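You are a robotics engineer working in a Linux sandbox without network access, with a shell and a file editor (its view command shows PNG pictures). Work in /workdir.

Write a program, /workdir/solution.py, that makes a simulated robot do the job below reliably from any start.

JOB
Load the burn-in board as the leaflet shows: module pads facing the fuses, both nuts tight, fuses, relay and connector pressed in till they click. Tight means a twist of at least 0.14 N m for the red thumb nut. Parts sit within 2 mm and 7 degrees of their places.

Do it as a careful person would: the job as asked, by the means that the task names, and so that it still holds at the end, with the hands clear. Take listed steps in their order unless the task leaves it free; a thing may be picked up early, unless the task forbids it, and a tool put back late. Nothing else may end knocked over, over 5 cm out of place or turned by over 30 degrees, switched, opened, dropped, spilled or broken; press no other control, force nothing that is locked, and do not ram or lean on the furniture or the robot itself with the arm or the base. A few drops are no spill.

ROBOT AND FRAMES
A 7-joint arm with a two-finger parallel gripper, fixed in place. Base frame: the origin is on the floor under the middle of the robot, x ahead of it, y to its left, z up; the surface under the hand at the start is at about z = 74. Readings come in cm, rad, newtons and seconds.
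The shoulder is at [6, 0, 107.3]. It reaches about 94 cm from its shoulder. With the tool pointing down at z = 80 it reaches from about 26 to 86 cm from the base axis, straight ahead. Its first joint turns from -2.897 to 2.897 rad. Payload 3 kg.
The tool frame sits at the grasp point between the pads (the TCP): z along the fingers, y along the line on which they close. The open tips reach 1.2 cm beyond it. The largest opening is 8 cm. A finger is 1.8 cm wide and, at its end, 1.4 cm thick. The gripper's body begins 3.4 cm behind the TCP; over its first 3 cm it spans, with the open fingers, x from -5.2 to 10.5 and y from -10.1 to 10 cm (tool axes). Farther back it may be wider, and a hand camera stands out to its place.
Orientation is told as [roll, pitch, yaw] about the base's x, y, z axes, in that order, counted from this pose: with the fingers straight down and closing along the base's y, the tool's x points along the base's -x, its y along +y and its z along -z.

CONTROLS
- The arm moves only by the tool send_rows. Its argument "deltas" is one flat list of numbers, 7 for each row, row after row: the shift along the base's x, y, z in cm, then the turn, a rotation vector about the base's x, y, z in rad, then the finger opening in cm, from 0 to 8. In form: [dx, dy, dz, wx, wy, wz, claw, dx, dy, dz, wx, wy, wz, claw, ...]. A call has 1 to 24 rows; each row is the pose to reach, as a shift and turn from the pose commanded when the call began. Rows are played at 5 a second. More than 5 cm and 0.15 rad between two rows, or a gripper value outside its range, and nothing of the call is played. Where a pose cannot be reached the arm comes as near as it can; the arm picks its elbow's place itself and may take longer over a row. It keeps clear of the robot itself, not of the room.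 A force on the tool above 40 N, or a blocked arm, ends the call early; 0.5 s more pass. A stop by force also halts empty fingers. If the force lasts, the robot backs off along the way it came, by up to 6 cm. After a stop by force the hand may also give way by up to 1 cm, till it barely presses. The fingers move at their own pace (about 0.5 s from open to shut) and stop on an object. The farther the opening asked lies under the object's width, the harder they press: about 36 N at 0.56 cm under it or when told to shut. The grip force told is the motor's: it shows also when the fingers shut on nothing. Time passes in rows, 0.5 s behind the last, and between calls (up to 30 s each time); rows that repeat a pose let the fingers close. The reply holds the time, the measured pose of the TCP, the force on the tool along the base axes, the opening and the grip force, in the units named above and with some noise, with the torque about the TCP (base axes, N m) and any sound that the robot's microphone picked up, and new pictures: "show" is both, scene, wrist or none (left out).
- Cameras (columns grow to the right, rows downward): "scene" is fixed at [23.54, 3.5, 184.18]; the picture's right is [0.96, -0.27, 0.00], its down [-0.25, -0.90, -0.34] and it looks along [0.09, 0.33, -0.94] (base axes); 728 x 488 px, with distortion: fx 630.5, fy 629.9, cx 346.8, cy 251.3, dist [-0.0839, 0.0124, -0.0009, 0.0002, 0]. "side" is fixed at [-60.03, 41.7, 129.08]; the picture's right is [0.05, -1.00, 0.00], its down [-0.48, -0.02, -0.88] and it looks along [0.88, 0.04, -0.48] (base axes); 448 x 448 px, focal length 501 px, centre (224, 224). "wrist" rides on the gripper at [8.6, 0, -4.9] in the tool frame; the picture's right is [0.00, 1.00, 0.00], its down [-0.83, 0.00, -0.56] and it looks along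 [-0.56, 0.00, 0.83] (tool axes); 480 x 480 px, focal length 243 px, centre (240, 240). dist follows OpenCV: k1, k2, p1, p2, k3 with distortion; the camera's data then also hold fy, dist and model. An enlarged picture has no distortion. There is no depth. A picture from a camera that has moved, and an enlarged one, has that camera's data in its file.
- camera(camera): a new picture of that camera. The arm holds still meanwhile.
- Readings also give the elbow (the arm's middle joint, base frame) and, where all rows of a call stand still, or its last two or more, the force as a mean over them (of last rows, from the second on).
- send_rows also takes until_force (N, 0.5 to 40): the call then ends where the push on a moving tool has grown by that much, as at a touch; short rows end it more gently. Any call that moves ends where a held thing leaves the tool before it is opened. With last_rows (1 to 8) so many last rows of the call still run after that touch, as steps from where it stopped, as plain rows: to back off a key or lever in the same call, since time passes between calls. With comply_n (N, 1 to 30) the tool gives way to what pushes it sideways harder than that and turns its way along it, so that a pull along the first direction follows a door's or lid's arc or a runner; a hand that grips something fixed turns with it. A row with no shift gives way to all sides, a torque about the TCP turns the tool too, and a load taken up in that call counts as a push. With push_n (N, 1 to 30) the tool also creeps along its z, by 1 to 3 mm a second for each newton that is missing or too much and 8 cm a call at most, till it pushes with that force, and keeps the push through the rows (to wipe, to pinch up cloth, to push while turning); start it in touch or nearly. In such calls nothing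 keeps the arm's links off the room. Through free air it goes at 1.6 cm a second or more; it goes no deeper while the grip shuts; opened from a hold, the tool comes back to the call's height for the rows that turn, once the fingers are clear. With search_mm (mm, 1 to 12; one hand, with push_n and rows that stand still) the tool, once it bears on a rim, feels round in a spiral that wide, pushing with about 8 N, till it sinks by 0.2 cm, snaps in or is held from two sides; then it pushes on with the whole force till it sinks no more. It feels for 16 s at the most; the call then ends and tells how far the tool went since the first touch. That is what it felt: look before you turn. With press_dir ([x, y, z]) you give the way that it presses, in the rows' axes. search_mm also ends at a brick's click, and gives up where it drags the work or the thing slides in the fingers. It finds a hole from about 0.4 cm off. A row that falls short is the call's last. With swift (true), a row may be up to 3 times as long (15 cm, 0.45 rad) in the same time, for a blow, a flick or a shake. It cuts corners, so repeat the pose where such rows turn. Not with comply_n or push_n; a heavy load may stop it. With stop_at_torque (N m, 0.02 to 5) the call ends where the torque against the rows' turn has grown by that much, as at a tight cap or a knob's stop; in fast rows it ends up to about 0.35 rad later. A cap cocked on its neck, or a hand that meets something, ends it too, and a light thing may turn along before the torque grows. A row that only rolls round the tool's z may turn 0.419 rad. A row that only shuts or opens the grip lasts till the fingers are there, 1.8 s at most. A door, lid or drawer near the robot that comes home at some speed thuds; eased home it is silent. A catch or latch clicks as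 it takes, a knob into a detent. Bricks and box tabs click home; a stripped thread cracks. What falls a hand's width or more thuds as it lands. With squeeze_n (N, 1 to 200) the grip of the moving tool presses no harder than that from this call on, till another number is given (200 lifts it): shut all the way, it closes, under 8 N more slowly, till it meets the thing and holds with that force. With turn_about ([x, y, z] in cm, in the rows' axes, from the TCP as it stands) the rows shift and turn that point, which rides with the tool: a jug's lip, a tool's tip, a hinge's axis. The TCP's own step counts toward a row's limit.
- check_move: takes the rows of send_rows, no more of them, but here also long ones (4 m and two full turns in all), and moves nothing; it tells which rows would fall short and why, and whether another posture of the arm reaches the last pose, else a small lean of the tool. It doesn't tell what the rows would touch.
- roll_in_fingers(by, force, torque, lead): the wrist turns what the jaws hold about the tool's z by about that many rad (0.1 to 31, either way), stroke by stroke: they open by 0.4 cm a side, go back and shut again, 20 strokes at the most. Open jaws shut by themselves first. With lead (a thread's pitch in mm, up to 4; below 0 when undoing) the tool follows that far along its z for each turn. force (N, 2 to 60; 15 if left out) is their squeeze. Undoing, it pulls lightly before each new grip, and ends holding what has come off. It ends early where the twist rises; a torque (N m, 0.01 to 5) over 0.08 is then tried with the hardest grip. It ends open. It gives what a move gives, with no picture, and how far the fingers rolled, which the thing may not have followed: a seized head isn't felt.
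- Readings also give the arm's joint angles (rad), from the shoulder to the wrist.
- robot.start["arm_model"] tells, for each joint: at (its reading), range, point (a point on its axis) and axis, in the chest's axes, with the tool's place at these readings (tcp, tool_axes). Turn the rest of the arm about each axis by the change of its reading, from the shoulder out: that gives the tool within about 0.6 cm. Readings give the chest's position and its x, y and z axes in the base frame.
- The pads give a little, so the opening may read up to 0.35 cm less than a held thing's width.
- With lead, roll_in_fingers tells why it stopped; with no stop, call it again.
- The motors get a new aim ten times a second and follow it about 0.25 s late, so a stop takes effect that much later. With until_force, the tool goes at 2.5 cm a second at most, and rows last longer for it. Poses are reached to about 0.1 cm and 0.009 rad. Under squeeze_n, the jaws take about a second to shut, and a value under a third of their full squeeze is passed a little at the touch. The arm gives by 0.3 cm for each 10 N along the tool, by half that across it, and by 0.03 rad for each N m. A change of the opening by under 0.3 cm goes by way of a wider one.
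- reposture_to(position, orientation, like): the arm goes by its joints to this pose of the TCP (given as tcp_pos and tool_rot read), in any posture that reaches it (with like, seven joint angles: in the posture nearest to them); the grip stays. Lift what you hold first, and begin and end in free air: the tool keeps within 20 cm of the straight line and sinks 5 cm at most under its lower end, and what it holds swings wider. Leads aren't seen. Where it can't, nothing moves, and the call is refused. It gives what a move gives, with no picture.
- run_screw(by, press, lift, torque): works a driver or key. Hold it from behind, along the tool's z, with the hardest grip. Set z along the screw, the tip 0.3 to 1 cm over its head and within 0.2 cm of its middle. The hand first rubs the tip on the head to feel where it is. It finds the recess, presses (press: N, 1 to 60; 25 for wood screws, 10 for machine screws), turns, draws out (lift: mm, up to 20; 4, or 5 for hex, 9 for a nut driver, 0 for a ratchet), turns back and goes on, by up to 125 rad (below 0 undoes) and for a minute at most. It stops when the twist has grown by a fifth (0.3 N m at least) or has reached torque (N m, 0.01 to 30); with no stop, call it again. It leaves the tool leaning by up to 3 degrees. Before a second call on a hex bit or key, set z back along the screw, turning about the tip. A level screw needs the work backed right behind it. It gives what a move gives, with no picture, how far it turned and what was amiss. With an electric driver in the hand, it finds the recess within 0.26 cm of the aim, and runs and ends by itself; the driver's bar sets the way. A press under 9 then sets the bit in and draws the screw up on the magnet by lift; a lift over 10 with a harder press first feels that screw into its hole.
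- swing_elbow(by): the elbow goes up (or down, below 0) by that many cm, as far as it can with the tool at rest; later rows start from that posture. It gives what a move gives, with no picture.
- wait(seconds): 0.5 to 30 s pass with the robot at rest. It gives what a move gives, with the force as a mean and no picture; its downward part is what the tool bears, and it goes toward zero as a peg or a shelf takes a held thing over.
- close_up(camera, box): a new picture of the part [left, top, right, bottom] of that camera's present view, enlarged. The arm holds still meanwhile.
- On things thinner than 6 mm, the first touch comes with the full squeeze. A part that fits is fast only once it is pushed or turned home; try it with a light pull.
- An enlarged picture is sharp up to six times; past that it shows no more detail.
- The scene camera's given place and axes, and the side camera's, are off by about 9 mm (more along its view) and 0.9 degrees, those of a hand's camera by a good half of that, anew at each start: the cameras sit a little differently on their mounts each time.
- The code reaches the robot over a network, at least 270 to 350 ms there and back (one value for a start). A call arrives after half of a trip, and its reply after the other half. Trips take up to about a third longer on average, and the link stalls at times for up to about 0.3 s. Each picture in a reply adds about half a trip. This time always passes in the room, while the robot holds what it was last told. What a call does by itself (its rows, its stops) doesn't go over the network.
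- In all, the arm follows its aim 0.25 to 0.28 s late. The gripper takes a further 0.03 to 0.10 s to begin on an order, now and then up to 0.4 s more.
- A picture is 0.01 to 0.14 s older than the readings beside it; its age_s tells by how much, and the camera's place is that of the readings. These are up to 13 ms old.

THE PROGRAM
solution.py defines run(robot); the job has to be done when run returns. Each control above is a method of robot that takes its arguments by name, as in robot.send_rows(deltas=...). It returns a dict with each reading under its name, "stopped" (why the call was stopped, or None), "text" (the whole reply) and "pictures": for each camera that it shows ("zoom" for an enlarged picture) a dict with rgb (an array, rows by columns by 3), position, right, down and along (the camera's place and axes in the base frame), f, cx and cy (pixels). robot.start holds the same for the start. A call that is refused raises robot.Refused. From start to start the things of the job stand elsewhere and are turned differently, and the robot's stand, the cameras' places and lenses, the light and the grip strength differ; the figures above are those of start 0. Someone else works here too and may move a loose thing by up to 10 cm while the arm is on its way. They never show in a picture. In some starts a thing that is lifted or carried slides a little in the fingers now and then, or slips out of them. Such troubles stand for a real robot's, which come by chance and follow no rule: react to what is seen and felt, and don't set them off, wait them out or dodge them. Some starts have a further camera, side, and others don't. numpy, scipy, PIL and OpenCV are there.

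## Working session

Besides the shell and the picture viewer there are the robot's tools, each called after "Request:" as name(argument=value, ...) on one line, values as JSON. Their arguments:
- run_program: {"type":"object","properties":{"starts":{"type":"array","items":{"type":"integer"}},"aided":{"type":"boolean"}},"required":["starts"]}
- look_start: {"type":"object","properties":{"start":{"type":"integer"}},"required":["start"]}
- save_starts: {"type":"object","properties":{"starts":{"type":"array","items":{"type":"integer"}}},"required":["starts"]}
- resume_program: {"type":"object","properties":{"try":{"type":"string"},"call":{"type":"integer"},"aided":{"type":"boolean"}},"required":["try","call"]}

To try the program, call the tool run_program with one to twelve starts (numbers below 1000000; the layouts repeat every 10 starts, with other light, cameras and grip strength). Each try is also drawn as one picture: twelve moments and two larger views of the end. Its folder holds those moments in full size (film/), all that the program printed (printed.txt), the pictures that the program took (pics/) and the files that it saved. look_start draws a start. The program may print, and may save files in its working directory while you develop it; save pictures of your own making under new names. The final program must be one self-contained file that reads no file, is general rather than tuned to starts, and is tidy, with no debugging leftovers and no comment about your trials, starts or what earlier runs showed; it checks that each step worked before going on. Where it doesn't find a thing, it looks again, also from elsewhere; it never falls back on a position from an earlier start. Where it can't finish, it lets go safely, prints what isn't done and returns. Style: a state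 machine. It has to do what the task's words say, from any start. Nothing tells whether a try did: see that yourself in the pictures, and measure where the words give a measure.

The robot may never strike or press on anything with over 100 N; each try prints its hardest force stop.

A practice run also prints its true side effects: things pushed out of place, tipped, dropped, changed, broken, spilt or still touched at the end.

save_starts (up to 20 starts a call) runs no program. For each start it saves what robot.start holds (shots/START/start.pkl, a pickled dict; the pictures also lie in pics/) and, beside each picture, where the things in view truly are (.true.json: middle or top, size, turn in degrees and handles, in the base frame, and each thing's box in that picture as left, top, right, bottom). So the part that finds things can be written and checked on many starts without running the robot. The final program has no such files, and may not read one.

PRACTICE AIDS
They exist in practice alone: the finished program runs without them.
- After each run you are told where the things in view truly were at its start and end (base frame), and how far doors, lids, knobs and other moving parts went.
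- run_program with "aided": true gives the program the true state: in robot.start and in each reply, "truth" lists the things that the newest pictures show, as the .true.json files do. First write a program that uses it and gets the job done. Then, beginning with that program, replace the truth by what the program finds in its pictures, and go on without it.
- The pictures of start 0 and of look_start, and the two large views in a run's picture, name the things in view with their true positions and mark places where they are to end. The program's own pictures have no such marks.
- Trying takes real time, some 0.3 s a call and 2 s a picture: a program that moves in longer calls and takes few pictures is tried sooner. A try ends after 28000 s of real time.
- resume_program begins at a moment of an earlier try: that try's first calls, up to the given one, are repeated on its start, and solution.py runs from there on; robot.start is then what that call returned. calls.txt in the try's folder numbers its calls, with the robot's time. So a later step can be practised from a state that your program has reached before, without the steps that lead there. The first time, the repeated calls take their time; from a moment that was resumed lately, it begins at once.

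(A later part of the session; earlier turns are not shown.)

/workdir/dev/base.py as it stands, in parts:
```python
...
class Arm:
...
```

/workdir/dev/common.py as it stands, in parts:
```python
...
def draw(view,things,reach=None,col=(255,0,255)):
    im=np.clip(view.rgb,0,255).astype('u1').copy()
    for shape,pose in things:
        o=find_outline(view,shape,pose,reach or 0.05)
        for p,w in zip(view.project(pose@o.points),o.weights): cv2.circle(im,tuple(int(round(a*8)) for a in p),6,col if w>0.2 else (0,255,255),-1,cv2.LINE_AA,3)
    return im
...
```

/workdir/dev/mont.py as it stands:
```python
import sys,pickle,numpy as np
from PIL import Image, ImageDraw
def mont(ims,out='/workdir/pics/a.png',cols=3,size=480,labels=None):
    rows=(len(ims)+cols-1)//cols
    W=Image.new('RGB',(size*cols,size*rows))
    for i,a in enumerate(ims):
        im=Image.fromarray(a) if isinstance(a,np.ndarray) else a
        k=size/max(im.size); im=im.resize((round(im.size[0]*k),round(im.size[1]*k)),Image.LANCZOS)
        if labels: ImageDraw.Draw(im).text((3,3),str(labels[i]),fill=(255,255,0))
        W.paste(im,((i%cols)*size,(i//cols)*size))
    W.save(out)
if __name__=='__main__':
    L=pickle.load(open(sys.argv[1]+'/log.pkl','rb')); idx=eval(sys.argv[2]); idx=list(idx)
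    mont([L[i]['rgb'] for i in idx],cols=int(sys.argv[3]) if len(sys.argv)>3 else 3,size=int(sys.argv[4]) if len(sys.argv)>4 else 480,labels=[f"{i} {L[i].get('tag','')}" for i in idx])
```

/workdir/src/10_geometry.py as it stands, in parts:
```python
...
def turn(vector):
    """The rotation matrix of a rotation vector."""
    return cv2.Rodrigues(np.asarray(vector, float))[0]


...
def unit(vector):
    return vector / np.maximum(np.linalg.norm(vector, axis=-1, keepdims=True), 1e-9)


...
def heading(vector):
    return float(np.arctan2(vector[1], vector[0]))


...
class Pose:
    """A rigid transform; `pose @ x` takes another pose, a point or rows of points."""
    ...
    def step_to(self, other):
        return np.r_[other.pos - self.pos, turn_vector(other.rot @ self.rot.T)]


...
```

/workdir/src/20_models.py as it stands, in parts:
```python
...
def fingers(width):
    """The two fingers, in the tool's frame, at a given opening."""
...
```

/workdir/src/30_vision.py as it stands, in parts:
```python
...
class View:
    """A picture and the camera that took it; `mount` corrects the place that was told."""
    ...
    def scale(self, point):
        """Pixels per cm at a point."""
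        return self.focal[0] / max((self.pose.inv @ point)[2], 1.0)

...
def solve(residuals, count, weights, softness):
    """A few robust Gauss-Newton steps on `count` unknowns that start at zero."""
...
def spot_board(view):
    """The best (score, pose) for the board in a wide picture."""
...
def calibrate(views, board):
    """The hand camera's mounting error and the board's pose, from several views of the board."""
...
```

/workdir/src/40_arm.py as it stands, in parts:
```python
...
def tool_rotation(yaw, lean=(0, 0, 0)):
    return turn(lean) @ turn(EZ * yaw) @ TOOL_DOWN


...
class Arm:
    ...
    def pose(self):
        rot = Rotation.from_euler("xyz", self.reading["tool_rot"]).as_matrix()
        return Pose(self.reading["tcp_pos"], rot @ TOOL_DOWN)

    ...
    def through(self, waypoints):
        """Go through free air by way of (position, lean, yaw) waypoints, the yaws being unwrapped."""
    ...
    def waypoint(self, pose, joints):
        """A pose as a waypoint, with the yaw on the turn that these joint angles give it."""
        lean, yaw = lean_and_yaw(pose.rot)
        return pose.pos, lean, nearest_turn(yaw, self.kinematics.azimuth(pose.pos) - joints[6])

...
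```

```bash
cd /workdir; cat src/40_arm.py; cat dev/build.py dev/common.py
```

```text
# ----------------------------------------------------------------------------------------- arm

TOOL_DOWN = np.diag([-1.0, 1.0, -1.0])
TIP = 1.2  # from the TCP to the finger tips
CAMERA = Pose((8.6, 0, -4.96), np.array([(0, 1, 0), (-0.8268, 0, -0.5625), (-0.5625, 0, 0.8268)]).T)
CAMERA_FOCAL, CAMERA_SIZE = 242.6, 480
ROW_SHIFT, ROW_TURN, ROWS_A_CALL = 4.5, 0.14, 20
TWIST_MIDDLE = 0.785  # the middle of the last joint's range, as a yaw counted from the arm's own heading


def tool_rotation(yaw, lean=(0, 0, 0)):
    return turn(lean) @ turn(EZ * yaw) @ TOOL_DOWN


def lean_and_yaw(rot):
    lean = align(-EZ, rot[:, 2])
    return turn_vector(lean), heading((lean.T @ rot @ TOOL_DOWN)[:, 0])


def nearest_turn(angle, near):
    return near + (angle - near + np.pi) % (2 * np.pi) - np.pi


class Kinematics:
    """The arm's joints, to tell beforehand whether and how a pose can be reached."""

    def __init__(self, start):
        model = start["arm_model"]
        chest = Pose(start["chest position"], np.array(start["chest axes"]).T)
        self.zero, self.limits = np.array(model["at"]), np.array(model["range"])
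        self.points, self.axes = chest @ model["point"], unit(np.array(model["axis"]) @ chest.rot.T)
        self.tool = chest @ Pose(model["tcp"], np.array(model["tool_axes"]).T)
        self.shoulder = self.points[0]

    def forward(self, joints):
        """The tool's pose, and a point on and the direction of each joint's axis."""
        moved, points, axes = Pose(), [], []
        for angle, point, axis in zip(joints - self.zero, self.points, self.axes):
            points.append(moved @ point)
            axes.append(moved.rot @ axis)
            rot = turn(axis * angle)
            moved = moved @ Pose(point - rot @ point, rot)
        return moved @ self.tool, np.array(points), np.array(axes)

    def azimuth(self, point):
        return heading(point - self.shoulder)

    def distance(self, point):
        return float(np.linalg.norm((point - self.shoulder)[:2]))

    def solve(self, pose, margin=0.08):
        """Joint angles for a pose, with the elbow up and clear of the limits, or None."""
        azimuth = self.azimuth(pose.pos - 20 * pose.rot[:, 2])
        twist = nearest_turn(lean_and_yaw(pose.rot)[1] - azimuth, TWIST_MIDDLE)
        low, high = self.limits[:, 0] + margin, self.limits[:, 1] - margin
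        joints = np.clip([azimuth, 0.5, 0, 2.0, 0, 0.6, -twist], low, high)
        weight = np.array([1, 1, 1, 30, 30, 30])
        ease = np.array([1, 1, 0.3, 1, 1, 1, 1])
        for _ in range(25):
            tool, points, axes = self.forward(joints)
            error = tool.step_to(pose) * weight
            if np.linalg.norm(error) < 0.05:
                return joints
            slopes = np.c_[np.cross(axes, tool.pos - points), axes].T * weight[:, None] * ease
            step = ease * (slopes.T @ np.linalg.solve(slopes @ slopes.T + 2 * np.eye(6), error))
            joints = np.clip(joints + step / max(1, np.abs(step).max() / 0.4), low, high)
        return None


class Arm:
    """Moves and pictures, in absolute poses."""

    def __init__(self, robot):
        self.robot = robot
        self.reading = robot.start
        self.kinematics = Kinematics(robot.start)
        self.aim = self.pose
        self.opening = min(self.width, 8.0)
        self.mount = Pose()
        self.gain = 1.0
        self.camera_offsets = []

    @property
    def pose(self):
        rot = Rotation.from_euler("xyz", self.reading["tool_rot"]).as_matrix()
        return Pose(self.reading["tcp_pos"], rot @ TOOL_DOWN)

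    @property
    def width(self):
        return self.reading["width"]

    @property
    def force(self):
        return np.array(self.reading.get("mean force", self.reading["ft_force"]))

    def call(self, control, **arguments):
        """Run a control that leaves the tool at a place of its own choosing."""
        self.reading = getattr(self.robot, control)(**arguments)
        self.aim = self.pose
        return self.reading

    def play(self, poses, **options):
        """Send poses as rows; gives the reason for a stop, or None."""
        for first in range(0, len(poses), ROWS_A_CALL):
            rows = poses[first:first + ROWS_A_CALL]
            deltas = [float(value) for pose in rows for value in (*self.aim.step_to(pose), self.opening)]
            self.call("send_rows", deltas=deltas, **options)
            if self.reading["stopped"]:
                return self.reading["stopped"]
            if "push_n" not in options:
                self.aim = rows[-1]
        return None

    def line(self, goal, pace=ROW_SHIFT, **options):
        """Go straight from the commanded pose to a goal, by `pace` cm a row."""
        step = self.aim.step_to(goal)
        count = int(max(np.linalg.norm(step[:3]) / pace, np.linalg.norm(step[3:]) / ROW_TURN)) + 1
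        return self.play([self.aim.nudged(step * row / count) for row in range(1, count + 1)], **options)

    def through(self, waypoints):
        """Go through free air by way of (position, lean, yaw) waypoints, the yaws being unwrapped."""
        poses = []
        for start, end in zip(waypoints, waypoints[1:]):
            shift, lean, yaw = (np.asarray(b) - a for a, b in zip(start, end))
            rows = max(np.linalg.norm(shift) / ROW_SHIFT, (np.linalg.norm(lean) + abs(yaw)) / ROW_TURN)
            count = int(np.ceil(rows - 0.02))
            poses += [Pose(start[0] + shift * t, tool_rotation(start[2] + yaw * t, start[1] + lean * t))
                      for t in np.arange(1, count + 1) / max(count, 1)]
        stopped = self.play(poses)
        lag = self.aim.step_to(self.pose)
        self.aim = self.aim.nudged(lag * (0.3 if np.linalg.norm(lag[:3]) < 1 else 1))
        return stopped

    def waypoint(self, pose, joints):
        """A pose as a waypoint, with the yaw on the turn that these joint angles give it."""
        lean, yaw = lean_and_yaw(pose.rot)
        return pose.pos, lean, nearest_turn(yaw, self.kinematics.azimuth(pose.pos) - joints[6])

    def settle(self, goal, tolerance=0.05, tries=4):
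        """Work off the joints' stiction until the tool stands over the goal."""
        for _ in range(tries):
            error = self.pose.step_to(goal)
            twisted = np.linalg.norm(error[3:]) > 0.009
            if np.linalg.norm(error[:2]) < tolerance and abs(error[2]) < 3 * tolerance and not twisted:
                break
            self.play([self.aim.nudged(error * np.repeat([0.7, 0.7 * twisted], 3))])

    def grip(self, opening, **options):
        self.opening = float(np.clip(opening, 0, 8))
        return self.play([self.aim] * 2, **options)

    def look(self, point=None, half=None):
        """A picture from the hand, enlarged to show `half` cm to each side of a point."""
        held = self.pose @ CAMERA
        if point is None:
            picture = self.robot.camera(camera="wrist")["pictures"]["wrist"]
        else:
            local = (held @ self.mount).inv @ point
            scale = CAMERA_FOCAL / max(local[2], 3.0)
            size = np.clip(half * scale, CAMERA_SIZE / 12, CAMERA_SIZE / 2)
            middle = np.clip(CAMERA_SIZE / 2 + local[:2] * scale, size, CAMERA_SIZE - size)
            corners = [float(value) for value in (*(middle - size), *(middle + size))]
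            picture = self.robot.close_up(camera="wrist", box=corners)["pictures"]["zoom"]
        # The tool's reading and the camera's place have errors of their own: take the mean.
        difference = held.step_to(View(picture).told)
        self.camera_offsets.append(np.r_[difference[:3], 0, 0, 0])
        told = held.nudged((difference - np.mean(self.camera_offsets, axis=0)) / 2)
        view = View(picture, told, self.mount, self.gain)
        view.blockers = [(fingers(self.width), self.pose)]
        return view


import sys,glob
s=''.join(open(f).read() for f in sorted(glob.glob('/workdir/src/*.py'))).rstrip()+'\n'
for f in sys.argv[1:]: s+='\n\n'+open(f).read()
compile(s,'solution.py','exec'); open('/workdir/solution.py','w').write(s)
import sys,pickle,glob,numpy as np,cv2
sys.path.insert(0,'/workdir/dev')
from mont import mont
for _f in sorted(glob.glob('/workdir/src/*.py')): exec(compile(open(_f).read(),_f,'exec'),globals())
np.set_printoptions(precision=3,suppress=True,linewidth=160)
def draw(view,things,reach=None,col=(255,0,255)):
    im=np.clip(view.rgb,0,255).astype('u1').copy()
    for shape,pose in things:
        o=find_outline(view,shape,pose,reach or 0.05)
        for p,w in zip(view.project(pose@o.points),o.weights): cv2.circle(im,tuple(int(round(a*8)) for a in p),6,col if w>0.2 else (0,255,255),-1,cv2.LINE_AA,3)
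    return im
def pfit(views_poses,make,params,free,reaches=(0.3,0.2,0.1,0.07,0.05,0.05),freedom=LEVEL):
    """views_poses: list of [views,pose]; fits named params and poses"""
    params=dict(params); nf=len(freedom)
    for reach in reaches:
        shape=make(**params)
        O=[[find_outline(v,shape,p,reach) for v in vs] for vs,p in views_poses]
        w=np.concatenate([o.weights for os in O for o in os])
        def res(x):
            s=make(**{**params,**{k:params[k]+x[i] for i,k in enumerate(free)}}); out=[]
            for j,((vs,p),os) in enumerate(zip(views_poses,O)):
                q=p.nudged(x[len(free)+nf*j:len(free)+nf*j+nf]@freedom)
                out+=[misfit(v,o._replace(points=s.on_edges(o.edges,o.fractions)),q) for v,o in zip(vs,os)]
            return np.concatenate(out)
        x=solve(res,len(free)+nf*len(views_poses),w,reach/3); r=res(x)
        for i,k in enumerate(free): params[k]+=x[i]
        for j,vp in enumerate(views_poses): vp[1]=vp[1].nudged(x[len(free)+nf*j:len(free)+nf*j+nf]@freedom)
    print({k:round(float(params[k]),3) for k in free},'med',np.median(abs(r[w>.2])).round(4),'share',np.mean((abs(r)<.035)&(w>.2)).round(2),[(p.pos,round(heading(p.rot[:,0])/DEG,2)) for _,p in views_poses][:3])
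    return params
import inspect
def defaults(f): return {k:v.default for k,v in inspect.signature(f).parameters.items()}
```

View /workdir/start0/pics/000_scene.png

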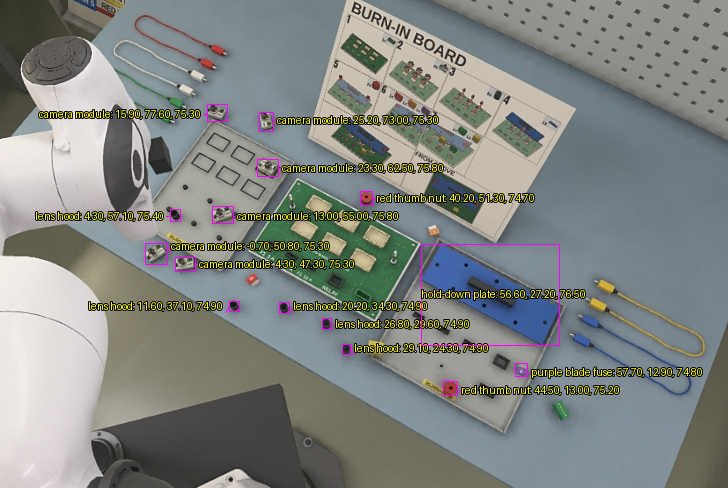

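```bash
cd /workdir; cat dev/mont.py dev/ortho.py dev/meas2.py; ls shots/0 shots/0/pics; cat shots/0/pics/*scene.true.json | head -c 2500; python3 -c "
import pickle
s=pickle.load(open('shots/0/start.pkl','rb'))
print(s.keys()); print(s['arm_model'])"
```

```text
import sys,pickle,numpy as np
from PIL import Image, ImageDraw
def mont(ims,out='/workdir/pics/a.png',cols=3,size=480,labels=None):
    rows=(len(ims)+cols-1)//cols
    W=Image.new('RGB',(size*cols,size*rows))
    for i,a in enumerate(ims):
        im=Image.fromarray(a) if isinstance(a,np.ndarray) else a
        k=size/max(im.size); im=im.resize((round(im.size[0]*k),round(im.size[1]*k)),Image.LANCZOS)
        if labels: ImageDraw.Draw(im).text((3,3),str(labels[i]),fill=(255,255,0))
        W.paste(im,((i%cols)*size,(i//cols)*size))
    W.save(out)
if __name__=='__main__':
    L=pickle.load(open(sys.argv[1]+'/log.pkl','rb')); idx=eval(sys.argv[2]); idx=list(idx)
    mont([L[i]['rgb'] for i in idx],cols=int(sys.argv[3]) if len(sys.argv)>3 else 3,size=int(sys.argv[4]) if len(sys.argv)>4 else 480,labels=[f"{i} {L[i].get('tag','')}" for i in idx])
import pickle,numpy as np,cv2,sys
sys.path.insert(0,'/workdir/dev')
from scipy.spatial.transform import Rotation as Rot
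from mont import mont
X=np.array([-0.026,-0.144,0.748,.0032,-.0021,-.0013])
def pose(c):
    R=np.array([c['right'],c['down'],c['along']]).T
    R2=c['R']@Rot.from_rotvec([-0.4675,-0.4671,1.5197]).as_matrix(); p=(c['position']+c['p']+c['R']@[8.6,0,-4.96])/2
    R=Rot.from_matrix([R,R2]).mean().as_matrix()
    return p+R@X[:3],R@Rot.from_rotvec(X[3:]).as_matrix()
def ortho(c,z,ctr,yaw,xr,yr,res,grid=1):
    Xg,Yg=np.meshgrid(np.arange(xr[0],xr[1],res),np.arange(yr[1],yr[0],-res)); cs,sn=np.cos(yaw),np.sin(yaw)
    P=np.stack([ctr[0]+cs*Xg-sn*Yg,ctr[1]+sn*Xg+cs*Yg,np.full_like(Xg,z)],-1); p,R=pose(c); v=(P-p)@R
    im=cv2.remap(c['rgb'],(c['cx']+c['f']*v[...,0]/v[...,2]-.5).astype('f4'),(c['cy']+c['f']*v[...,1]/v[...,2]-.5).astype('f4'),cv2.INTER_CUBIC)
    for x in np.arange(np.ceil(xr[0]/grid)*grid,xr[1],grid):
        u=round((x-xr[0])/res); cv2.putText(im,f'{x:g}',(u-6,10),0,0.35,(255,255,0))
        for y in np.arange(np.ceil(yr[0]/grid)*grid,yr[1],grid):
            w=round((yr[1]-y)/res); cv2.drawMarker(im,(u,w),(255,0,255),0,3); cv2.putText(im,f'{y:g}',(0,w+4),0,0.35,(255,255,0))
    return im
if __name__=='__main__':
    L4=pickle.load(open('runs/004_start2/log.pkl','rb')); L5=pickle.load(open('runs/005_start2/log.pkl','rb'))
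    B=(31.8,43.6); y=-np.pi/4
    a=ortho(L4[8],75.4,B,y,(-15,15),(-11,11),0.04,2)
    b=ortho(L5[15],74.5,B,y,(-37,-11),(-15,15),0.04,2)
    c=ortho(L5[18],74.5,B,y,(13,45),(-15,15),0.04,2)
    d=ortho(pickle.load(open('runs/003_start2/log.pkl','rb'))[0],74,B,y,(-25,25),(-20,25),0.07,5)
    mont([a,b,c,d],cols=2,size=750)
import common
from common import *
import ortho
src=open('src/30_vision.py').read().replace("    slope = np.linalg.norm(np.gradient(profile, axis=1), axis=2)\n","    slope = np.linalg.norm(np.gradient(profile, axis=1), axis=2)\n    anyc=np.array([a.startswith('any') or b.startswith('any') for a,b in zip(side_a,side_b)]); drop[anyc]=np.minimum(slope[anyc]/15,1)\n")
exec(src,common.__dict__)
L4=pickle.load(open('runs/004_start2/log.pkl','rb')); L5=pickle.load(open('runs/005_start2/log.pkl','rb'))
def V(c):
    p,R=ortho.pose(c); return View(c,Pose(p,R))
b=pickle.load(open('dev/B.pkl','rb')); B=Pose(b[0],b[1]); FU=Pose(b[2],b[3]); ims=[]
NONE=np.zeros((0,6))
def go(f,views,pose,freedom,free=None,show=(0,),**k):
    vp=[[[V(c) if isinstance(c,dict) else c for c in views],pose]]; print(f.__name__,end=' '); P=pfit(vp,f,defaults(f),free or list(defaults(f)),freedom=freedom,**k)
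    ims.extend(draw(vp[0][0][i],[(f(**P),vp[0][1])]) for i in show); return vp[0][1]
def lens(lx=0.4,ld=1.0,top=2.6,rd=1.62,r0=1.45,r1=1.62,cd=1.42,c1=1.68):
    return Shape(box('green',0,0,3.39,2.17,0,.29),box('white',0,0,3.26,2.03,.29,1.15),rod('black',lx,0,ld,c1,top),rod('black',lx,0,cd,r1,c1),rod('white',lx,0,rd,r0,r1),rod('black',lx,0,rd,1.15,r0))
go(lens,L4[12:16],flat_pose(-1.278,67.107,74,-78*DEG),SLIDING,reaches=(.12,.1,.07,.05),show=(1,))
def blade(bw=1.38,bl=0.62,bt=0.08): return Shape(box('purple',0,0,1.89,.43,0,1.237),box('any',0,0,bw,bt,-bl,0))
go(blade,L4[20:23],FU,FREE,reaches=(.12,.07,.05),show=())
def corners(v,px,z): return np.array([v.at_height(np.array(p)*1.2,z) for p in px])
v=V(L4[23]); c=corners(v,[(36,100),(283,0),(309,140),(82,231)],76.9); print(c, np.linalg.norm(c-np.roll(c,1,0),axis=1))
m=c.mean(0); yaw=heading(c[2]-c[3])
def conn(w=2.8,d=1.3,h0=0.7,h=2.4,pw=2.3,pd=0.8): return Shape(box('green',0,0,w,d,h0,h),box('green',0,0,pw,pd,0,h0))
go(conn,L4[23:26],flat_pose(m[0],m[1],74.5,yaw),SLIDING,reaches=(.4,.3,.3,.2,.1,.07,.05),show=(1,2))
v=V(L4[27]); c=corners(v,[(8,212),(183,188),(216,345),(62,361)],76.9); print(c, np.linalg.norm(c-np.roll(c,1,0),axis=1))
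m=c.mean(0); yaw=heading(c[2]-c[1])
def relay(w=2.2,d=1.7,h0=0.7,h=2.8,pw=1.4,pd=1.0): return Shape(box('yellow',0,0,w,d,h0,h),box('black',0,0,pw,pd,0,h0))
go(relay,L4[26:29]+L5[21:22],flat_pose(m[0],m[1],74,yaw),SLIDING,reaches=(.5,.4,.3,.3,.2,.1,.07,.05),show=(1,3))
def loop(x=9.2,y=-5.6,w=2.95,d=1.35,h=0.8): return Shape(box('any',x,y,w,d,0,h))
go(loop,L5[9:12],B,NONE,reaches=(.15,.1,.07,.05),show=(1,))
def stud(x=10.8,y=2.8,d=0.6,h=5.4): return Shape(rod('any',x,y,d,1.5,h))
go(stud,L5[13:15],B,NONE,reaches=(.3,.15,.1,.07,.05),show=(0,))
def plate(w=24,d=7.8,t=0.5,hw=9,hd=1.3,h=2.2,hx=6.2,hy=2.6,D=0.8,sx=10.8,S=0.75):
    return Shape(box('blue',0,0,w,d,0,t),box('black',0,0,hw,hd,t,h),*[rod('any',i*hx,j*hy,D,t,t+.001) for i in(-1,0,1) for j in(-1,1)],*[rod('any',i*sx,0,S,t,t+.001) for i in(-1,1)])
go(plate,L5[18:23],flat_pose(56.6,27.2,75.4,-45*DEG),SLIDING,show=(1,))
# pads in tool frame
def pv(c):
    v=V(c); return View(c,Pose(c['p'],c['R']).inv@v.pose)
for i in (10,11):
    g=L4[i]['width']/2; print(g)
    def pads(x=0,w=1.8,t=0.95,z0=-0.7,z1=1.1,g=g): return Shape(*[box('black',x,s*(g+t/2),w,t,z0,z1) for s in(-1,1)])
    go(pads,[pv(L4[i])],Pose(),NONE,free=['t','z0','z1','w']+(['g'] if i==10 else []),show=(0,))
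mont(ims,cols=4,size=380)
shots/0:
pics
start.pkl

shots/0/pics:
000_scene.json
000_scene.png
000_scene.true.json
000_side.json
000_side.png
000_side.true.json
000_wrist.json
000_wrist.png
000_wrist.true.json
{"time_s": 0.0, "things": [{"name": "camera module", "centre": [-0.7, 50.8, 75.3], "size": [3.4, 2.2, 2.6], "yaw": -158.0, "tilt": 0, "foot_top_z": [74.0, 76.6], "box": [145, 243, 167, 264]}, {"name": "lens hood", "centre": [20.2, 34.3, 74.9], "size": [1.5, 1.4, 1.8], "yaw": -172.0, "tilt": 0, "foot_top_z": [74.0, 75.8], "box": [279, 302, 289, 313]}, {"name": "camera module", "centre": [25.2, 73.0, 75.3], "size": [3.4, 2.2, 2.6], "yaw": 90.0, "tilt": 0, "foot_top_z": [74.0, 76.6], "box": [259, 112, 273, 131]}, {"name": "lens hood", "centre": [26.8, 29.6, 74.9], "size": [1.5, 1.4, 1.8], "yaw": 61.0, "tilt": 0, "foot_top_z": [74.0, 75.8], "box": [322, 318, 331, 329]}, {"name": "camera module", "centre": [23.3, 62.5, 75.8], "size": [3.4, 2.2, 2.6], "yaw": -45.0, "tilt": 0, "foot_top_z": [74.5, 77.1], "box": [257, 159, 278, 176]}, {"name": "lens hood", "centre": [4.3, 57.1, 75.4], "size": [1.5, 1.4, 1.8], "yaw": 162.0, "tilt": 0, "foot_top_z": [74.5, 76.3], "box": [170, 209, 180, 221]}, {"name": "camera module", "centre": [15.9, 77.6, 75.3], "size": [3.4, 2.2, 2.6], "yaw": 144.0, "tilt": 0, "foot_top_z": [74.0, 76.6], "box": [207, 104, 227, 121]}, {"name": "lens hood", "centre": [11.6, 37.1, 74.9], "size": [1.5, 1.4, 1.8], "yaw": 1.0, "tilt": 0, "foot_top_z": [74.0, 75.8], "box": [229, 301, 239, 311]}, {"name": "camera module", "centre": [4.3, 47.3, 75.3], "size": [3.4, 2.2, 2.6], "yaw": 174.0, "tilt": 0, "foot_top_z": [74.0, 76.6], "box": [175, 257, 195, 271]}, {"name": "lens hood", "centre": [-5.2, 57.4, 74.9], "size": [1.5, 1.4, 1.8], "yaw": -19.0, "tilt": 0, "foot_top_z":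 [74.0, 75.8]}, {"name": "camera module", "centre": [13.0, 55.0, 75.8], "size": [3.4, 2.2, 2.6], "yaw": -174.0, "tilt": 0, "foot_top_z": [74.5, 77.1], "box": [212, 206, 233, 223]}, {"name": "lens hood", "centre": [29.1, 24.3, 74.9], "size": [1.5, 1.4, 1.8], "yaw": -103.0, "tilt": 0, "foot_top_z": [74.0, 75.8], "box": [342, 344, 350, 354]}, {"name": "hold-down plate", "centre": [56.6, 27.2, 76.5], "size": [24.0, 7.8, 2.2], "yaw": -45.0, "tilt": 0, "foot_top_z": [75.4, 77.6], "box": [421, 244, 559, 345]}, {"name": "red thumb nut", "centre": [40.2, 51.3, 74.7], "size": [2.2, 2.2, 1.4], "yaw": 122.0, "tilt": 0, "foot_top_z": [74.0, 75.4], "box": [360, 191, 372, 205]}, {"name": "red thumb nut", "centre": [44.5, 13.0, 75.2], "size": [2.2, 2.2, 1.4], "yaw": -146.0, "tilt": 0, "foot_top_z": [74.5, 75.9], "box": [443, 381, 457, 395]}, {"name": "purple blade fuse", "centre": [57.7, 12.9, 74.8], "sizdict_keys(['stopped', 'text', 'clock', 'tcp_pos', 'tool_rot', 'ft_force', 'ft_torque', 'width', 'finger_force', 'joint angles', 'elbow', 'chest position', 'chest axes', 'pictures', 'arm_model'])
{'at': [1.09502, -0.22777, 0.45169, 2.315, 0.11537, 1.03498, 1.4776], 'range': [[-2.86234, 2.86234], [-1.72788, 1.72788], [-2.86234, 2.86234], [0.10472, 3.03687], [-2.86234, 2.86234], [-0.57596, 3.12414], [-3.64774, 2.07694]], 'point': [[6.0, 0.0, 0.0], [6.0, 0.0, 0.0], [2.73, -6.34, 30.78], [2.84, 1.74, 32.46], [5.36, 38.87, 19.9], [5.36, 38.87, 19.9], [6.18, 47.63, 9.2]], 'axis': [[0.0, 0.0, 1.0], [-0.8889, 0.458, 0.0], [-0.1034, -0.2007, 0.9742], [-0.9945, 0.0342, -0.0985], [0.08, 0.8561, -0.5106], [-0.9956, 0.0933, 0.0004], [-0.0004, 0.0001, -1.0]], 'slides': [False, False, False, False, False, False, False], 'tcp': [6.18, 47.63, -0.8], 'tool_axes': [[-1.0, 0.0002, 0.0004], [0.0002, 1.0, 0.0001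], [-0.0004, 0.0001, -1.0]]}
```

```bash
cd /workdir; cat > dev/rec.py <<'EOF'
import pickle,time
LOG=[]
def facing(point, rot, distance):
    return Pose(point - rot @ (CAMERA @ (unit(np.array([0, -0.1, 1])) * distance)), rot)
def run(robot):
    arm=Arm(robot); kin=arm.kinematics
    def go(pose):
        j=kin.solve(pose)
        if j is None: print('no ik',pose.pos); return False
        st=arm.through([arm.waypoint(arm.aim,np.array(arm.reading['joint angles'])),arm.waypoint(pose,j)])
        if st: print('stopped',st)
        return True
    def look(tag,*a):
        v=arm.look(*a); LOG.append(dict(tag=tag,rgb=v.rgb.astype('u1'),told=(v.told.pos,v.told.rot),f=v.focal[0],c=v.centre,tool=(arm.pose.pos,arm.pose.rot),width=arm.width)); return v
    t0=time.time()
    found=[spot_board(View(robot.start['pictures'][n])) for n in ('scene',)]
    score,board=max(found,key=lambda a:a[0]); print('start',score,board.pos,heading(board.rot[:,0])/DEG)
    ahead=heading(board.rot[:,1])
    def rot(yaw,pitch=0,roll=0): return tool_rotation(ahead+yaw)@turn([roll,pitch,0])
    go(facing(board.pos,rot(0,0.2),45))
    score,board=spot_board(look('first')); print('wrist',score,board.pos,heading(board.rot[:,0])/DEG)
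    ahead=heading(board.rot[:,1])
    views=[]
    for yaw,pitch,roll,d in ((0,.55,0,34),(-1.4,0,0,28),(0,0,-.45,28),(0,0,0,20),(0,0,.45,28),(1.4,0,0,28)):
        if go(facing(board.pos,rot(yaw,pitch,roll),d)): views.append(look('cal',board.pos,16))
    r=calibrate(views,board)
    if r: arm.mount,board=r; print('cal',Pose().step_to(arm.mount).round(4),board.pos,heading(board.rot[:,0])/DEG)
    else: print('cal failed')
    for x in (-25,27):
        R=rot(0,0.4); eye=board@(x,-17,43)
        go(Pose(eye-R@CAMERA.pos,R)); look('wide')
        for dx in (-12.5,12.5):
            for y in (-10,12): look('tile',board@(x+dx,y,-1),16)
    print('t',time.time()-t0,arm.reading['clock'])
    pickle.dump(dict(L=LOG,board=(board.pos,board.rot),mount=(arm.mount.pos,arm.mount.rot)),open('log.pkl','wb'))
EOF
python3 dev/build.py dev/rec.py; python3 - <<'EOF'
exec(open('/workdir/dev/common.py').read())
R=tool_rotation(0)@turn([0,0.4,0]); print(R@CAMERA.rot[:,2], R[:,2])
for s in range(10):
    st=pickle.load(open(f'/workdir/shots/{s}/start.pkl','rb')); print(s,st['tcp_pos'],st['tool_rot'],list(st['pictures']))
EOF
```

```text
[ 0.196  0.    -0.981] [-0.389  0.    -0.921]
0 [6.18, 47.63, 106.49] [0.0, 0.0, 0.0] ['scene', 'wrist', 'side']
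1 [16.46, 34.41, 106.42] [0.0, 0.0, 0.001] ['scene', 'wrist', 'side']
2 [-8.53, 40.15, 98.65] [0.0, 0.0, 0.0] ['scene', 'wrist', 'side']
3 [43.0, -24.55, 101.77] [0.0, 0.0, 0.0] ['scene', 'wrist', 'side']
4 [43.41, 5.48, 101.77] [0.0, 0.0, 0.0] ['scene', 'wrist', 'side']
5 [9.91, 36.88, 103.64] [0.0, 0.0, 0.0] ['scene', 'wrist', 'side']
6 [42.74, -15.72, 100.15] [0.0, 0.0, 0.0] ['scene', 'wrist', 'side']
7 [25.44, 35.32, 99.44] [0.0, 0.0, 0.0] ['scene', 'wrist', 'side']
8 [54.04, -4.75, 106.85] [0.0, 0.0, 0.0] ['scene', 'wrist', 'side']
9 [38.8, 13.43, 108.89] [0.0, 0.0, 0.0] ['scene', 'wrist', 'side']
```

Request:
run_program(starts=[2,3])

```text
start 2: the program ran to its end; ended at 42 s after 26 calls; force stops 0; side effects: none; picture: runs/008_start2/film.png
truly, at the start (base frame, cm): camera module middle [-1.3, 67.1, 75.3], turned -78.0 degrees; lens hood middle [4.9, 45.0, 74.9], turned 165.0 degrees; camera module middle [20.2, 82.0, 75.3], turned -113.0 degrees; lens hood middle [20.5, 36.4, 74.9], turned 5.0 degrees; camera module middle [18.1, 55.7, 75.8], turned -21.0 degrees; lens hood middle [0.1, 50.4, 74.9], turned 50.0 degrees; camera module middle [-8.1, 62.8, 75.3], turned 44.0 degrees; lens hood middle [17.6, 38.8, 74.9], turned -157.0 degrees; camera module middle [14.1, 51.8, 75.8], turned -121.0 degrees; lens hood middle [3.4, 71.6, 74.9], turned 89.0 degrees; camera module middle [23.9, 75.1, 75.3], turned 152.0 degrees; lens hood middle [8.9, 41.4, 74.9], turned -117.0 degrees; hold-down plate middle [56.6, 27.2, 76.5], turned -45.0 degrees; red thumb nut middle [31.3, 21.2, 74.7], turned 110.0 degrees; red thumb nut middle [49.3, 7.4, 75.2], turned 87.0 degrees; purple blade fuse middle [41.3, 15.6, 74.8], turned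 -21.0 degrees
truly, at the end (base frame, cm): camera module middle [-1.3, 67.1, 75.3], turned -78.0 degrees; lens hood middle [4.9, 45.0, 74.9], turned 165.0 degrees; camera module middle [20.2, 82.0, 75.3], turned -113.0 degrees; lens hood middle [20.5, 36.4, 74.9], turned 5.0 degrees; camera module middle [18.1, 55.7, 75.8], turned -21.0 degrees; lens hood middle [0.1, 50.4, 74.9], turned 50.0 degrees; camera module middle [-8.1, 62.8, 75.3], turned 44.0 degrees; lens hood middle [17.6, 38.8, 74.9], turned -157.0 degrees; camera module middle [14.1, 51.8, 75.8], turned -121.0 degrees; lens hood middle [3.4, 71.6, 74.9], turned 89.0 degrees; camera module middle [23.9, 75.1, 75.3], turned 152.0 degrees; lens hood middle [8.9, 41.4, 74.9], turned -117.0 degrees; hold-down plate middle [56.6, 27.2, 76.5], turned -45.0 degrees; red thumb nut middle [31.3, 21.2, 74.7], turned 110.0 degrees; red thumb nut middle [49.3, 7.4, 75.2], turned 87.0 degrees; purple blade fuse middle [41.3, 15.6, 74.8], turned -21.0 degrees
start 0.8300650307221946 [32.13549473 43.39571717 75.42      ] -45.000000000000014
wrist 0.781609449863099 [31.80234092 43.35867295 75.42      ] -45.000000000000014
cal [ 0.051  -0.1383  0.6839  0.0033 -0.0059  0.0036] [31.83171363 43.1306731  75.49212806] -45.325537646837155
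t 55.74338698387146 38.7

start 3: the program ran to its end; ended at 43 s after 26 calls; force stops 0; side effects: none; picture: runs/008_start3/film.png
truly, at the start (base frame, cm): camera module middle [78.7, 5.9, 75.3], turned 63.0 degrees; lens hood middle [59.1, -4.5, 75.4], turned -13.0 degrees; camera module middle [63.6, -8.8, 75.8], turned 86.0 degrees; lens hood middle [52.1, -0.2, 74.9], turned -16.0 degrees; camera module middle [72.1, 13.0, 75.3], turned 140.0 degrees; lens hood middle [58.6, 9.4, 74.9], turned -87.0 degrees; camera module middle [45.0, -6.1, 75.3], turned 144.0 degrees; lens hood middle [81.5, -1.5, 74.9], turned 3.0 degrees; camera module middle [86.4, -11.5, 75.3], turned -85.0 degrees; lens hood middle [39.0, -11.7, 74.9], turned 65.0 degrees; camera module middle [41.9, -15.3, 75.3], turned -132.0 degrees; lens hood middle [68.4, -24.1, 74.7], turned -37.0 degrees; hold-down plate middle [25.8, -58.6, 76.0], turned -31.0 degrees; red thumb nut middle [38.5, -50.4, 75.2], turned -144.0 degrees; red thumb nut middle [34.2, -23.5, 74.7], turned -89.0 degrees; purple blade fuse middle [36.5, -19.6, 74.3], turned -37.0 degrees
truly, at the end (base frame, cm): camera module middle [78.7, 5.9, 75.3], turned 63.0 degrees; lens hood middle [59.1, -4.5, 75.4], turned -13.0 degrees; camera module middle [63.6, -8.8, 75.8], turned 86.0 degrees; lens hood middle [52.1, -0.2, 74.9], turned -16.0 degrees; camera module middle [72.1, 13.0, 75.3], turned 140.0 degrees; lens hood middle [58.6, 9.4, 74.9], turned -87.0 degrees; camera module middle [45.0, -6.1, 75.3], turned 144.0 degrees; lens hood middle [81.5, -1.5, 74.9], turned 3.0 degrees; camera module middle [86.4, -11.5, 75.3], turned -85.0 degrees; lens hood middle [39.0, -11.7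, 74.9], turned 65.0 degrees; camera module middle [41.9, -15.3, 75.3], turned -132.0 degrees; lens hood middle [68.4, -24.1, 74.7], turned -37.0 degrees; hold-down plate middle [25.8, -58.6, 76.0], turned -31.0 degrees; red thumb nut middle [38.5, -50.4, 75.2], turned -144.0 degrees; red thumb nut middle [34.2, -23.5, 74.7], turned -89.0 degrees; purple blade fuse middle [36.5, -19.6, 74.3], turned -37.0 degrees
start 0.6709678219269691 [ 50.7387871  -22.63570158  75.42      ] -135.0
wrist 0.7721639702610555 [ 50.13826084 -25.31669489  75.42      ] -135.0
cal [ 0.4977 -0.3061  1.0029  0.0011 -0.0037  0.0083] [ 50.19417577 -24.76126006  75.48888844] -135.47524186497512
t 57.924856424331665 39.6
```

```bash
cd /workdir; cat >> dev/common.py <<'EOF'

def load(run):
    D=pickle.load(open(glob.glob(f'/workdir/runs/{run}*/log.pkl')[0],'rb')); V=[]
    mount=Pose(*D['mount'])
    for c in D['L']:
        v=View(dict(rgb=c['rgb'],right=EX,down=EY,along=EZ,position=(0,0,0),f=c['f'],cx=c['c'][0]+.5,cy=c['c'][1]+.5),Pose(*c['told']),mount)
        v.tag=c['tag']; v.tool=Pose(*c['tool']); v.width=c['width']; v.blockers=[(fingers(c['width']),v.tool)]; V.append(v)
    return V,Pose(*D['board']),mount,D
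EOF
cat > dev/t4.py <<'EOF'
from common import *
V,B,M,D=load('008_start2')
ims=[]
for v in V:
    if v.tag=='cal':
        p,s=fit([v],BOARD,B,FREE,(.2,.1,.05)); print(s,B.step_to(p).round(3),v.scale(B.pos))
        ims.append(draw(v,[(BOARD,B)]))
mont(ims,cols=3,size=600)
EOF
python3 dev/t4.py
```

```text
0.9114583333333334 [ 0.014  0.016  0.041 -0.003 -0.002  0.001] 15.342865490866393
0.8850771869639794 [-0.016  0.017  0.002  0.003  0.001 -0.002] 15.34357027214838
0.9229583975346687 [-0.005  0.012  0.028 -0.004  0.002  0.001] 15.489231938722002
0.9362416107382551 [ 0.014 -0.021  0.005 -0.005  0.001 -0.001] 15.615862729477115
0.9309815950920245 [-0.009 -0.024  0.013  0.002 -0.     0.   ] 15.413020643868578
0.9013840830449827 [-0.015 -0.     0.015 -0.002 -0.003  0.001] 15.47221807516788
```

View /workdir/pics/a.png

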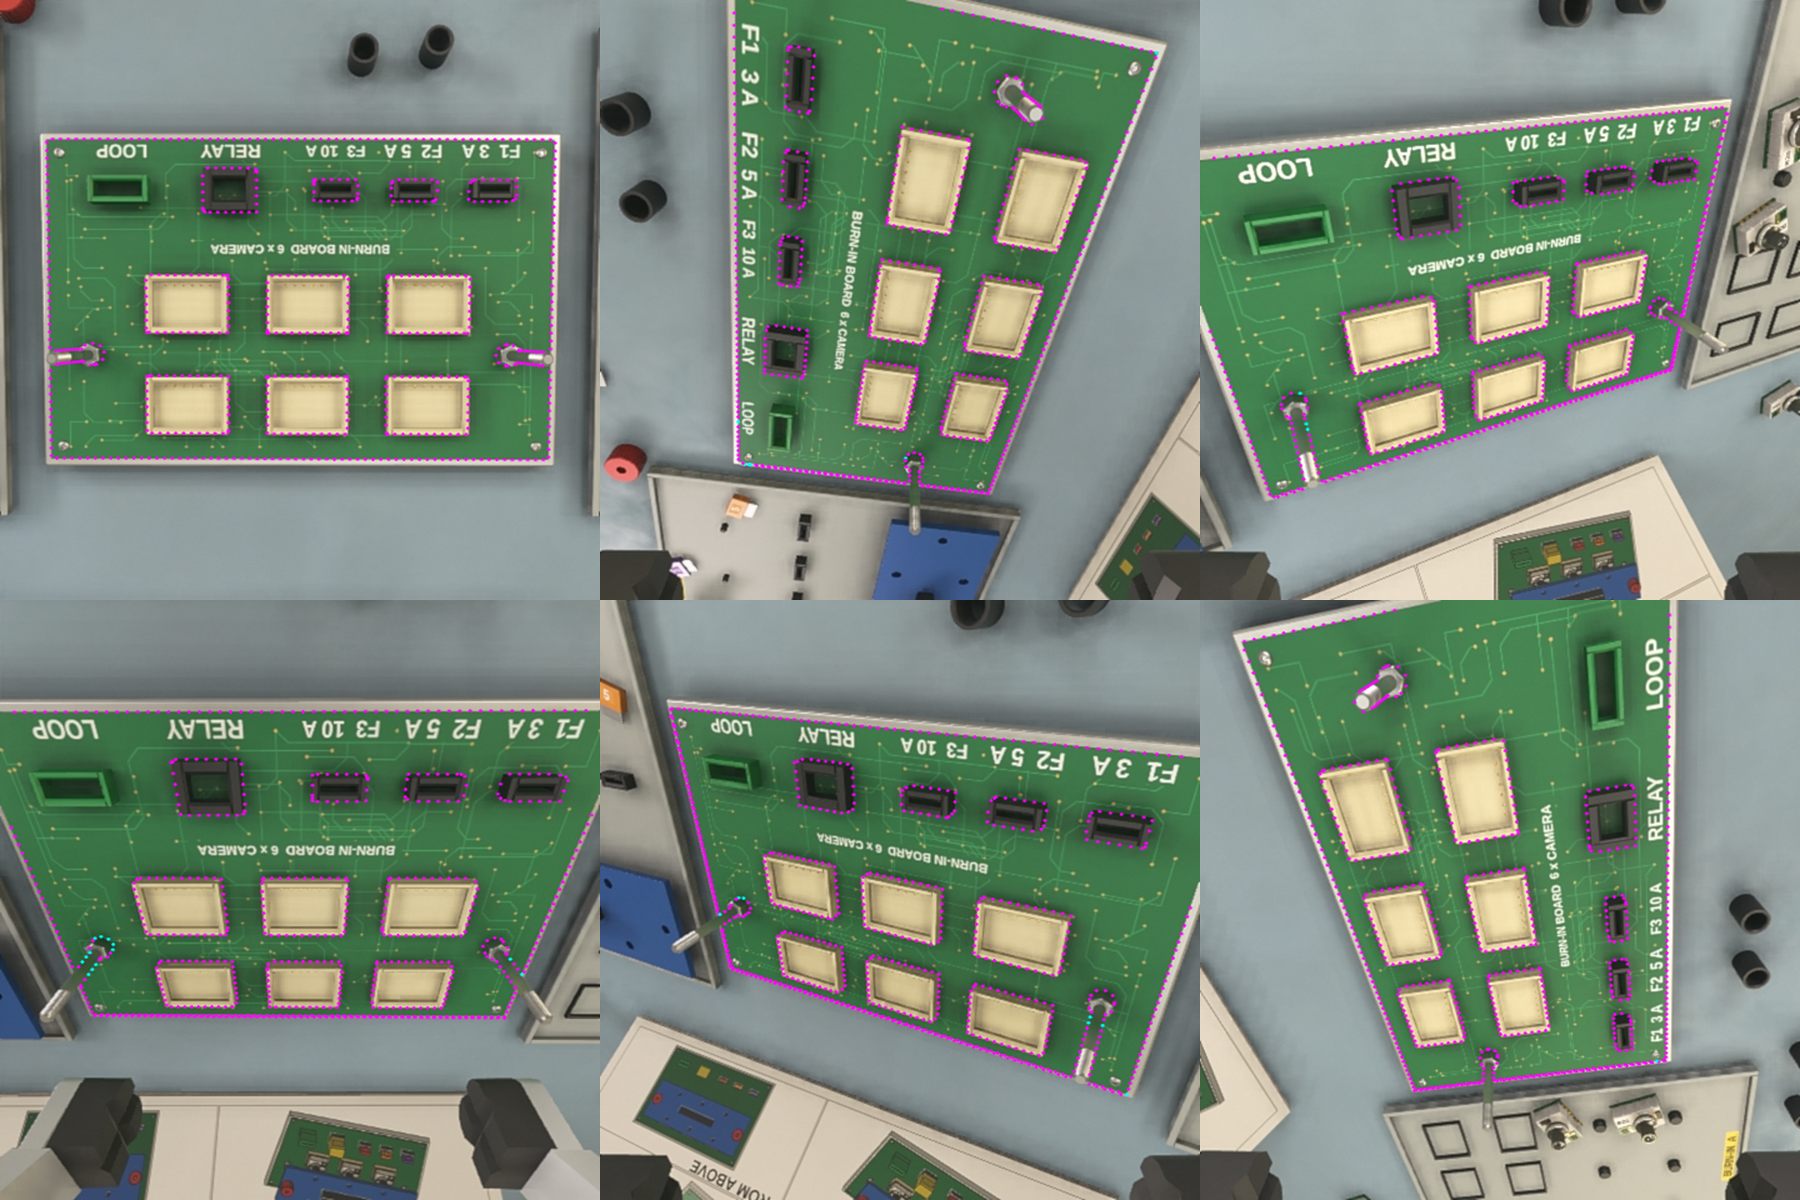

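```bash
cd /workdir; python3 - <<'EOF'
s=open('dev/rec.py').read()
s=s.replace("""    for yaw,pitch,roll,d in ((0,.55,0,34),(-1.4,0,0,28),(0,0,-.45,28),(0,0,0,20),(0,0,.45,28),(1.4,0,0,28)):
        if go(facing(board.pos,rot(yaw,pitch,roll),d)): views.append(look('cal',board.pos,16))
""","""    for yaw,pitch,roll,eye in ((0,.55,0,(0,0,30)),(-1.4,0,0,(-14,-3,24)),(0,0,0,(-16,-14,28)),(0,0,-.5,(0,-10,26)),(0,0,0,(0,-9,17)),(0,0,.5,(0,-10,26)),(0,0,0,(16,-14,28)),(1.4,0,0,(14,-3,24))):
        R=rot(yaw,pitch,roll)
        if go(Pose(board@eye-R@CAMERA.pos,R)): views.append(look('cal',board.pos,16))
""").replace("eye=board@(x,-17,43)","eye=board@(x,-7,45)").replace("R=rot(0,0.4)","R=rot(0,0.25)")
open('dev/rec.py','w').write(s)
EOF
python3 dev/build.py dev/rec.py
```

```text
(no output)
```

Request:
run_program(starts=[2,3])

```text
start 2: the program ran to its end; ended at 44 s after 30 calls; force stops 0; side effects: none; picture: runs/009_start2/film.png
truly, at the start (base frame, cm): camera module middle [-1.3, 67.1, 75.3], turned -78.0 degrees; lens hood middle [4.9, 45.0, 74.9], turned 165.0 degrees; camera module middle [20.2, 82.0, 75.3], turned -113.0 degrees; lens hood middle [20.5, 36.4, 74.9], turned 5.0 degrees; camera module middle [18.1, 55.7, 75.8], turned -21.0 degrees; lens hood middle [0.1, 50.4, 74.9], turned 50.0 degrees; camera module middle [-8.1, 62.8, 75.3], turned 44.0 degrees; lens hood middle [17.6, 38.8, 74.9], turned -157.0 degrees; camera module middle [14.1, 51.8, 75.8], turned -121.0 degrees; lens hood middle [3.4, 71.6, 74.9], turned 89.0 degrees; camera module middle [23.9, 75.1, 75.3], turned 152.0 degrees; lens hood middle [8.9, 41.4, 74.9], turned -117.0 degrees; hold-down plate middle [56.6, 27.2, 76.5], turned -45.0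 degrees; red thumb nut middle [31.3, 21.2, 74.7], turned 110.0 degrees; red thumb nut middle [49.3, 7.4, 75.2], turned 87.0 degrees; purple blade fuse middle [41.3, 15.6, 74.8], turned -21.0 degrees
truly, at the end (base frame, cm): camera module middle [-1.3, 67.1, 75.3], turned -78.0 degrees; lens hood middle [4.9, 45.0, 74.9], turned 165.0 degrees; camera module middle [20.2, 82.0, 75.3], turned -113.0 degrees; lens hood middle [20.5, 36.4, 74.9], turned 5.0 degrees; camera module middle [18.1, 55.7, 75.8], turned -21.0 degrees; lens hood middle [0.1, 50.4, 74.9], turned 50.0 degrees; camera module middle [-8.1, 62.8, 75.3], turned 44.0 degrees; lens hood middle [17.6, 38.8, 74.9], turned -157.0 degrees; camera module middle [14.1, 51.8, 75.8], turned -121.0 degrees; lens hood middle [3.4, 71.6, 74.9], turned 89.0 degrees; camera module middle [23.9, 75.1, 75.3], turned 152.0 degrees; lens hood middle [8.9, 41.4, 74.9], turned -117.0 degrees; hold-down plate middle [56.6, 27.2, 76.5], turned -45.0 degrees; red thumb nut middle [31.3, 21.2, 74.7], turned 110.0 degrees; red thumb nut middle [49.3, 7.4, 75.2], turned 87.0 degrees; purple blade fuse middle [41.3, 15.6, 74.8], turned -21.0 degrees
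start 0.8300650307221946 [32.13549473 43.39571717 75.42      ] -45.000000000000014
wrist 0.7906544644603057 [31.91841072 43.50758059 75.42      ] -45.000000000000014
cal [ 9.000e-04 -1.788e-01  7.450e-01  2.200e-03 -3.700e-03  5.000e-04] [31.82370339 43.13662557 75.46480532] -45.08228895111451
t 42.29515337944031 40.5

start 3: the program ran to its end; ended at 46 s after 30 calls; force stops 0; side effects: none; picture: runs/009_start3/film.png
truly, at the start (base frame, cm): camera module middle [78.7, 5.9, 75.3], turned 63.0 degrees; lens hood middle [59.1, -4.5, 75.4], turned -13.0 degrees; camera module middle [63.6, -8.8, 75.8], turned 86.0 degrees; lens hood middle [52.1, -0.2, 74.9], turned -16.0 degrees; camera module middle [72.1, 13.0, 75.3], turned 140.0 degrees; lens hood middle [58.6, 9.4, 74.9], turned -87.0 degrees; camera module middle [45.0, -6.1, 75.3], turned 144.0 degrees; lens hood middle [81.5, -1.5, 74.9], turned 3.0 degrees; camera module middle [86.4, -11.5, 75.3], turned -85.0 degrees; lens hood middle [39.0, -11.7, 74.9], turned 65.0 degrees; camera module middle [41.9, -15.3, 75.3], turned -132.0 degrees; lens hood middle [68.4, -24.1, 74.7], turned -37.0 degrees; hold-down plate middle [25.8, -58.6, 76.0], turned -31.0 degrees; red thumb nut middle [38.5, -50.4, 75.2], turned -144.0 degrees; red thumb nut middle [34.2, -23.5, 74.7], turned -89.0 degrees; purple blade fuse middle [36.5, -19.6, 74.3], turned -37.0 degrees
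truly, at the end (base frame, cm): camera module middle [78.7, 5.9, 75.3], turned 63.0 degrees; lens hood middle [59.1, -4.5, 75.4], turned -13.0 degrees; camera module middle [63.6, -8.8, 75.8], turned 86.0 degrees; lens hood middle [52.1, -0.2, 74.9], turned -16.0 degrees; camera module middle [72.1, 13.0, 75.3], turned 140.0 degrees; lens hood middle [58.6, 9.4, 74.9], turned -87.0 degrees; camera module middle [45.0, -6.1, 75.3], turned 144.0 degrees; lens hood middle [81.5, -1.5, 74.9], turned 3.0 degrees; camera module middle [86.4, -11.5, 75.3], turned -85.0 degrees; lens hood middle [39.0, -11.7, 74.9], turned 65.0 degrees; camera module middle [41.9, -15.3, 75.3], turned -132.0 degrees; lens hood middle [68.4, -24.1, 74.7], turned -37.0 degrees; hold-down plate middle [25.8, -58.6, 76.0], turned -31.0 degrees; red thumb nut middle [38.5, -50.4, 75.2], turned -144.0 degrees; red thumb nut middle [34.2, -23.5, 74.7], turned -89.0 degrees; purple blade fuse middle [36.5, -19.6, 74.3], turned -37.0 degrees
start 0.6709678219269691 [ 50.7387871  -22.63570158  75.42      ] -135.0
wrist 0.7718554900929991 [ 50.09646029 -25.36544139  75.42      ] -135.0
cal [ 4.272e-01 -4.300e-01  1.118e+00 -1.400e-03 -1.100e-03  9.000e-04] [ 50.18084365 -24.76085508  75.39545565] -135.0270743300387
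t 43.93730163574219 42.9
```

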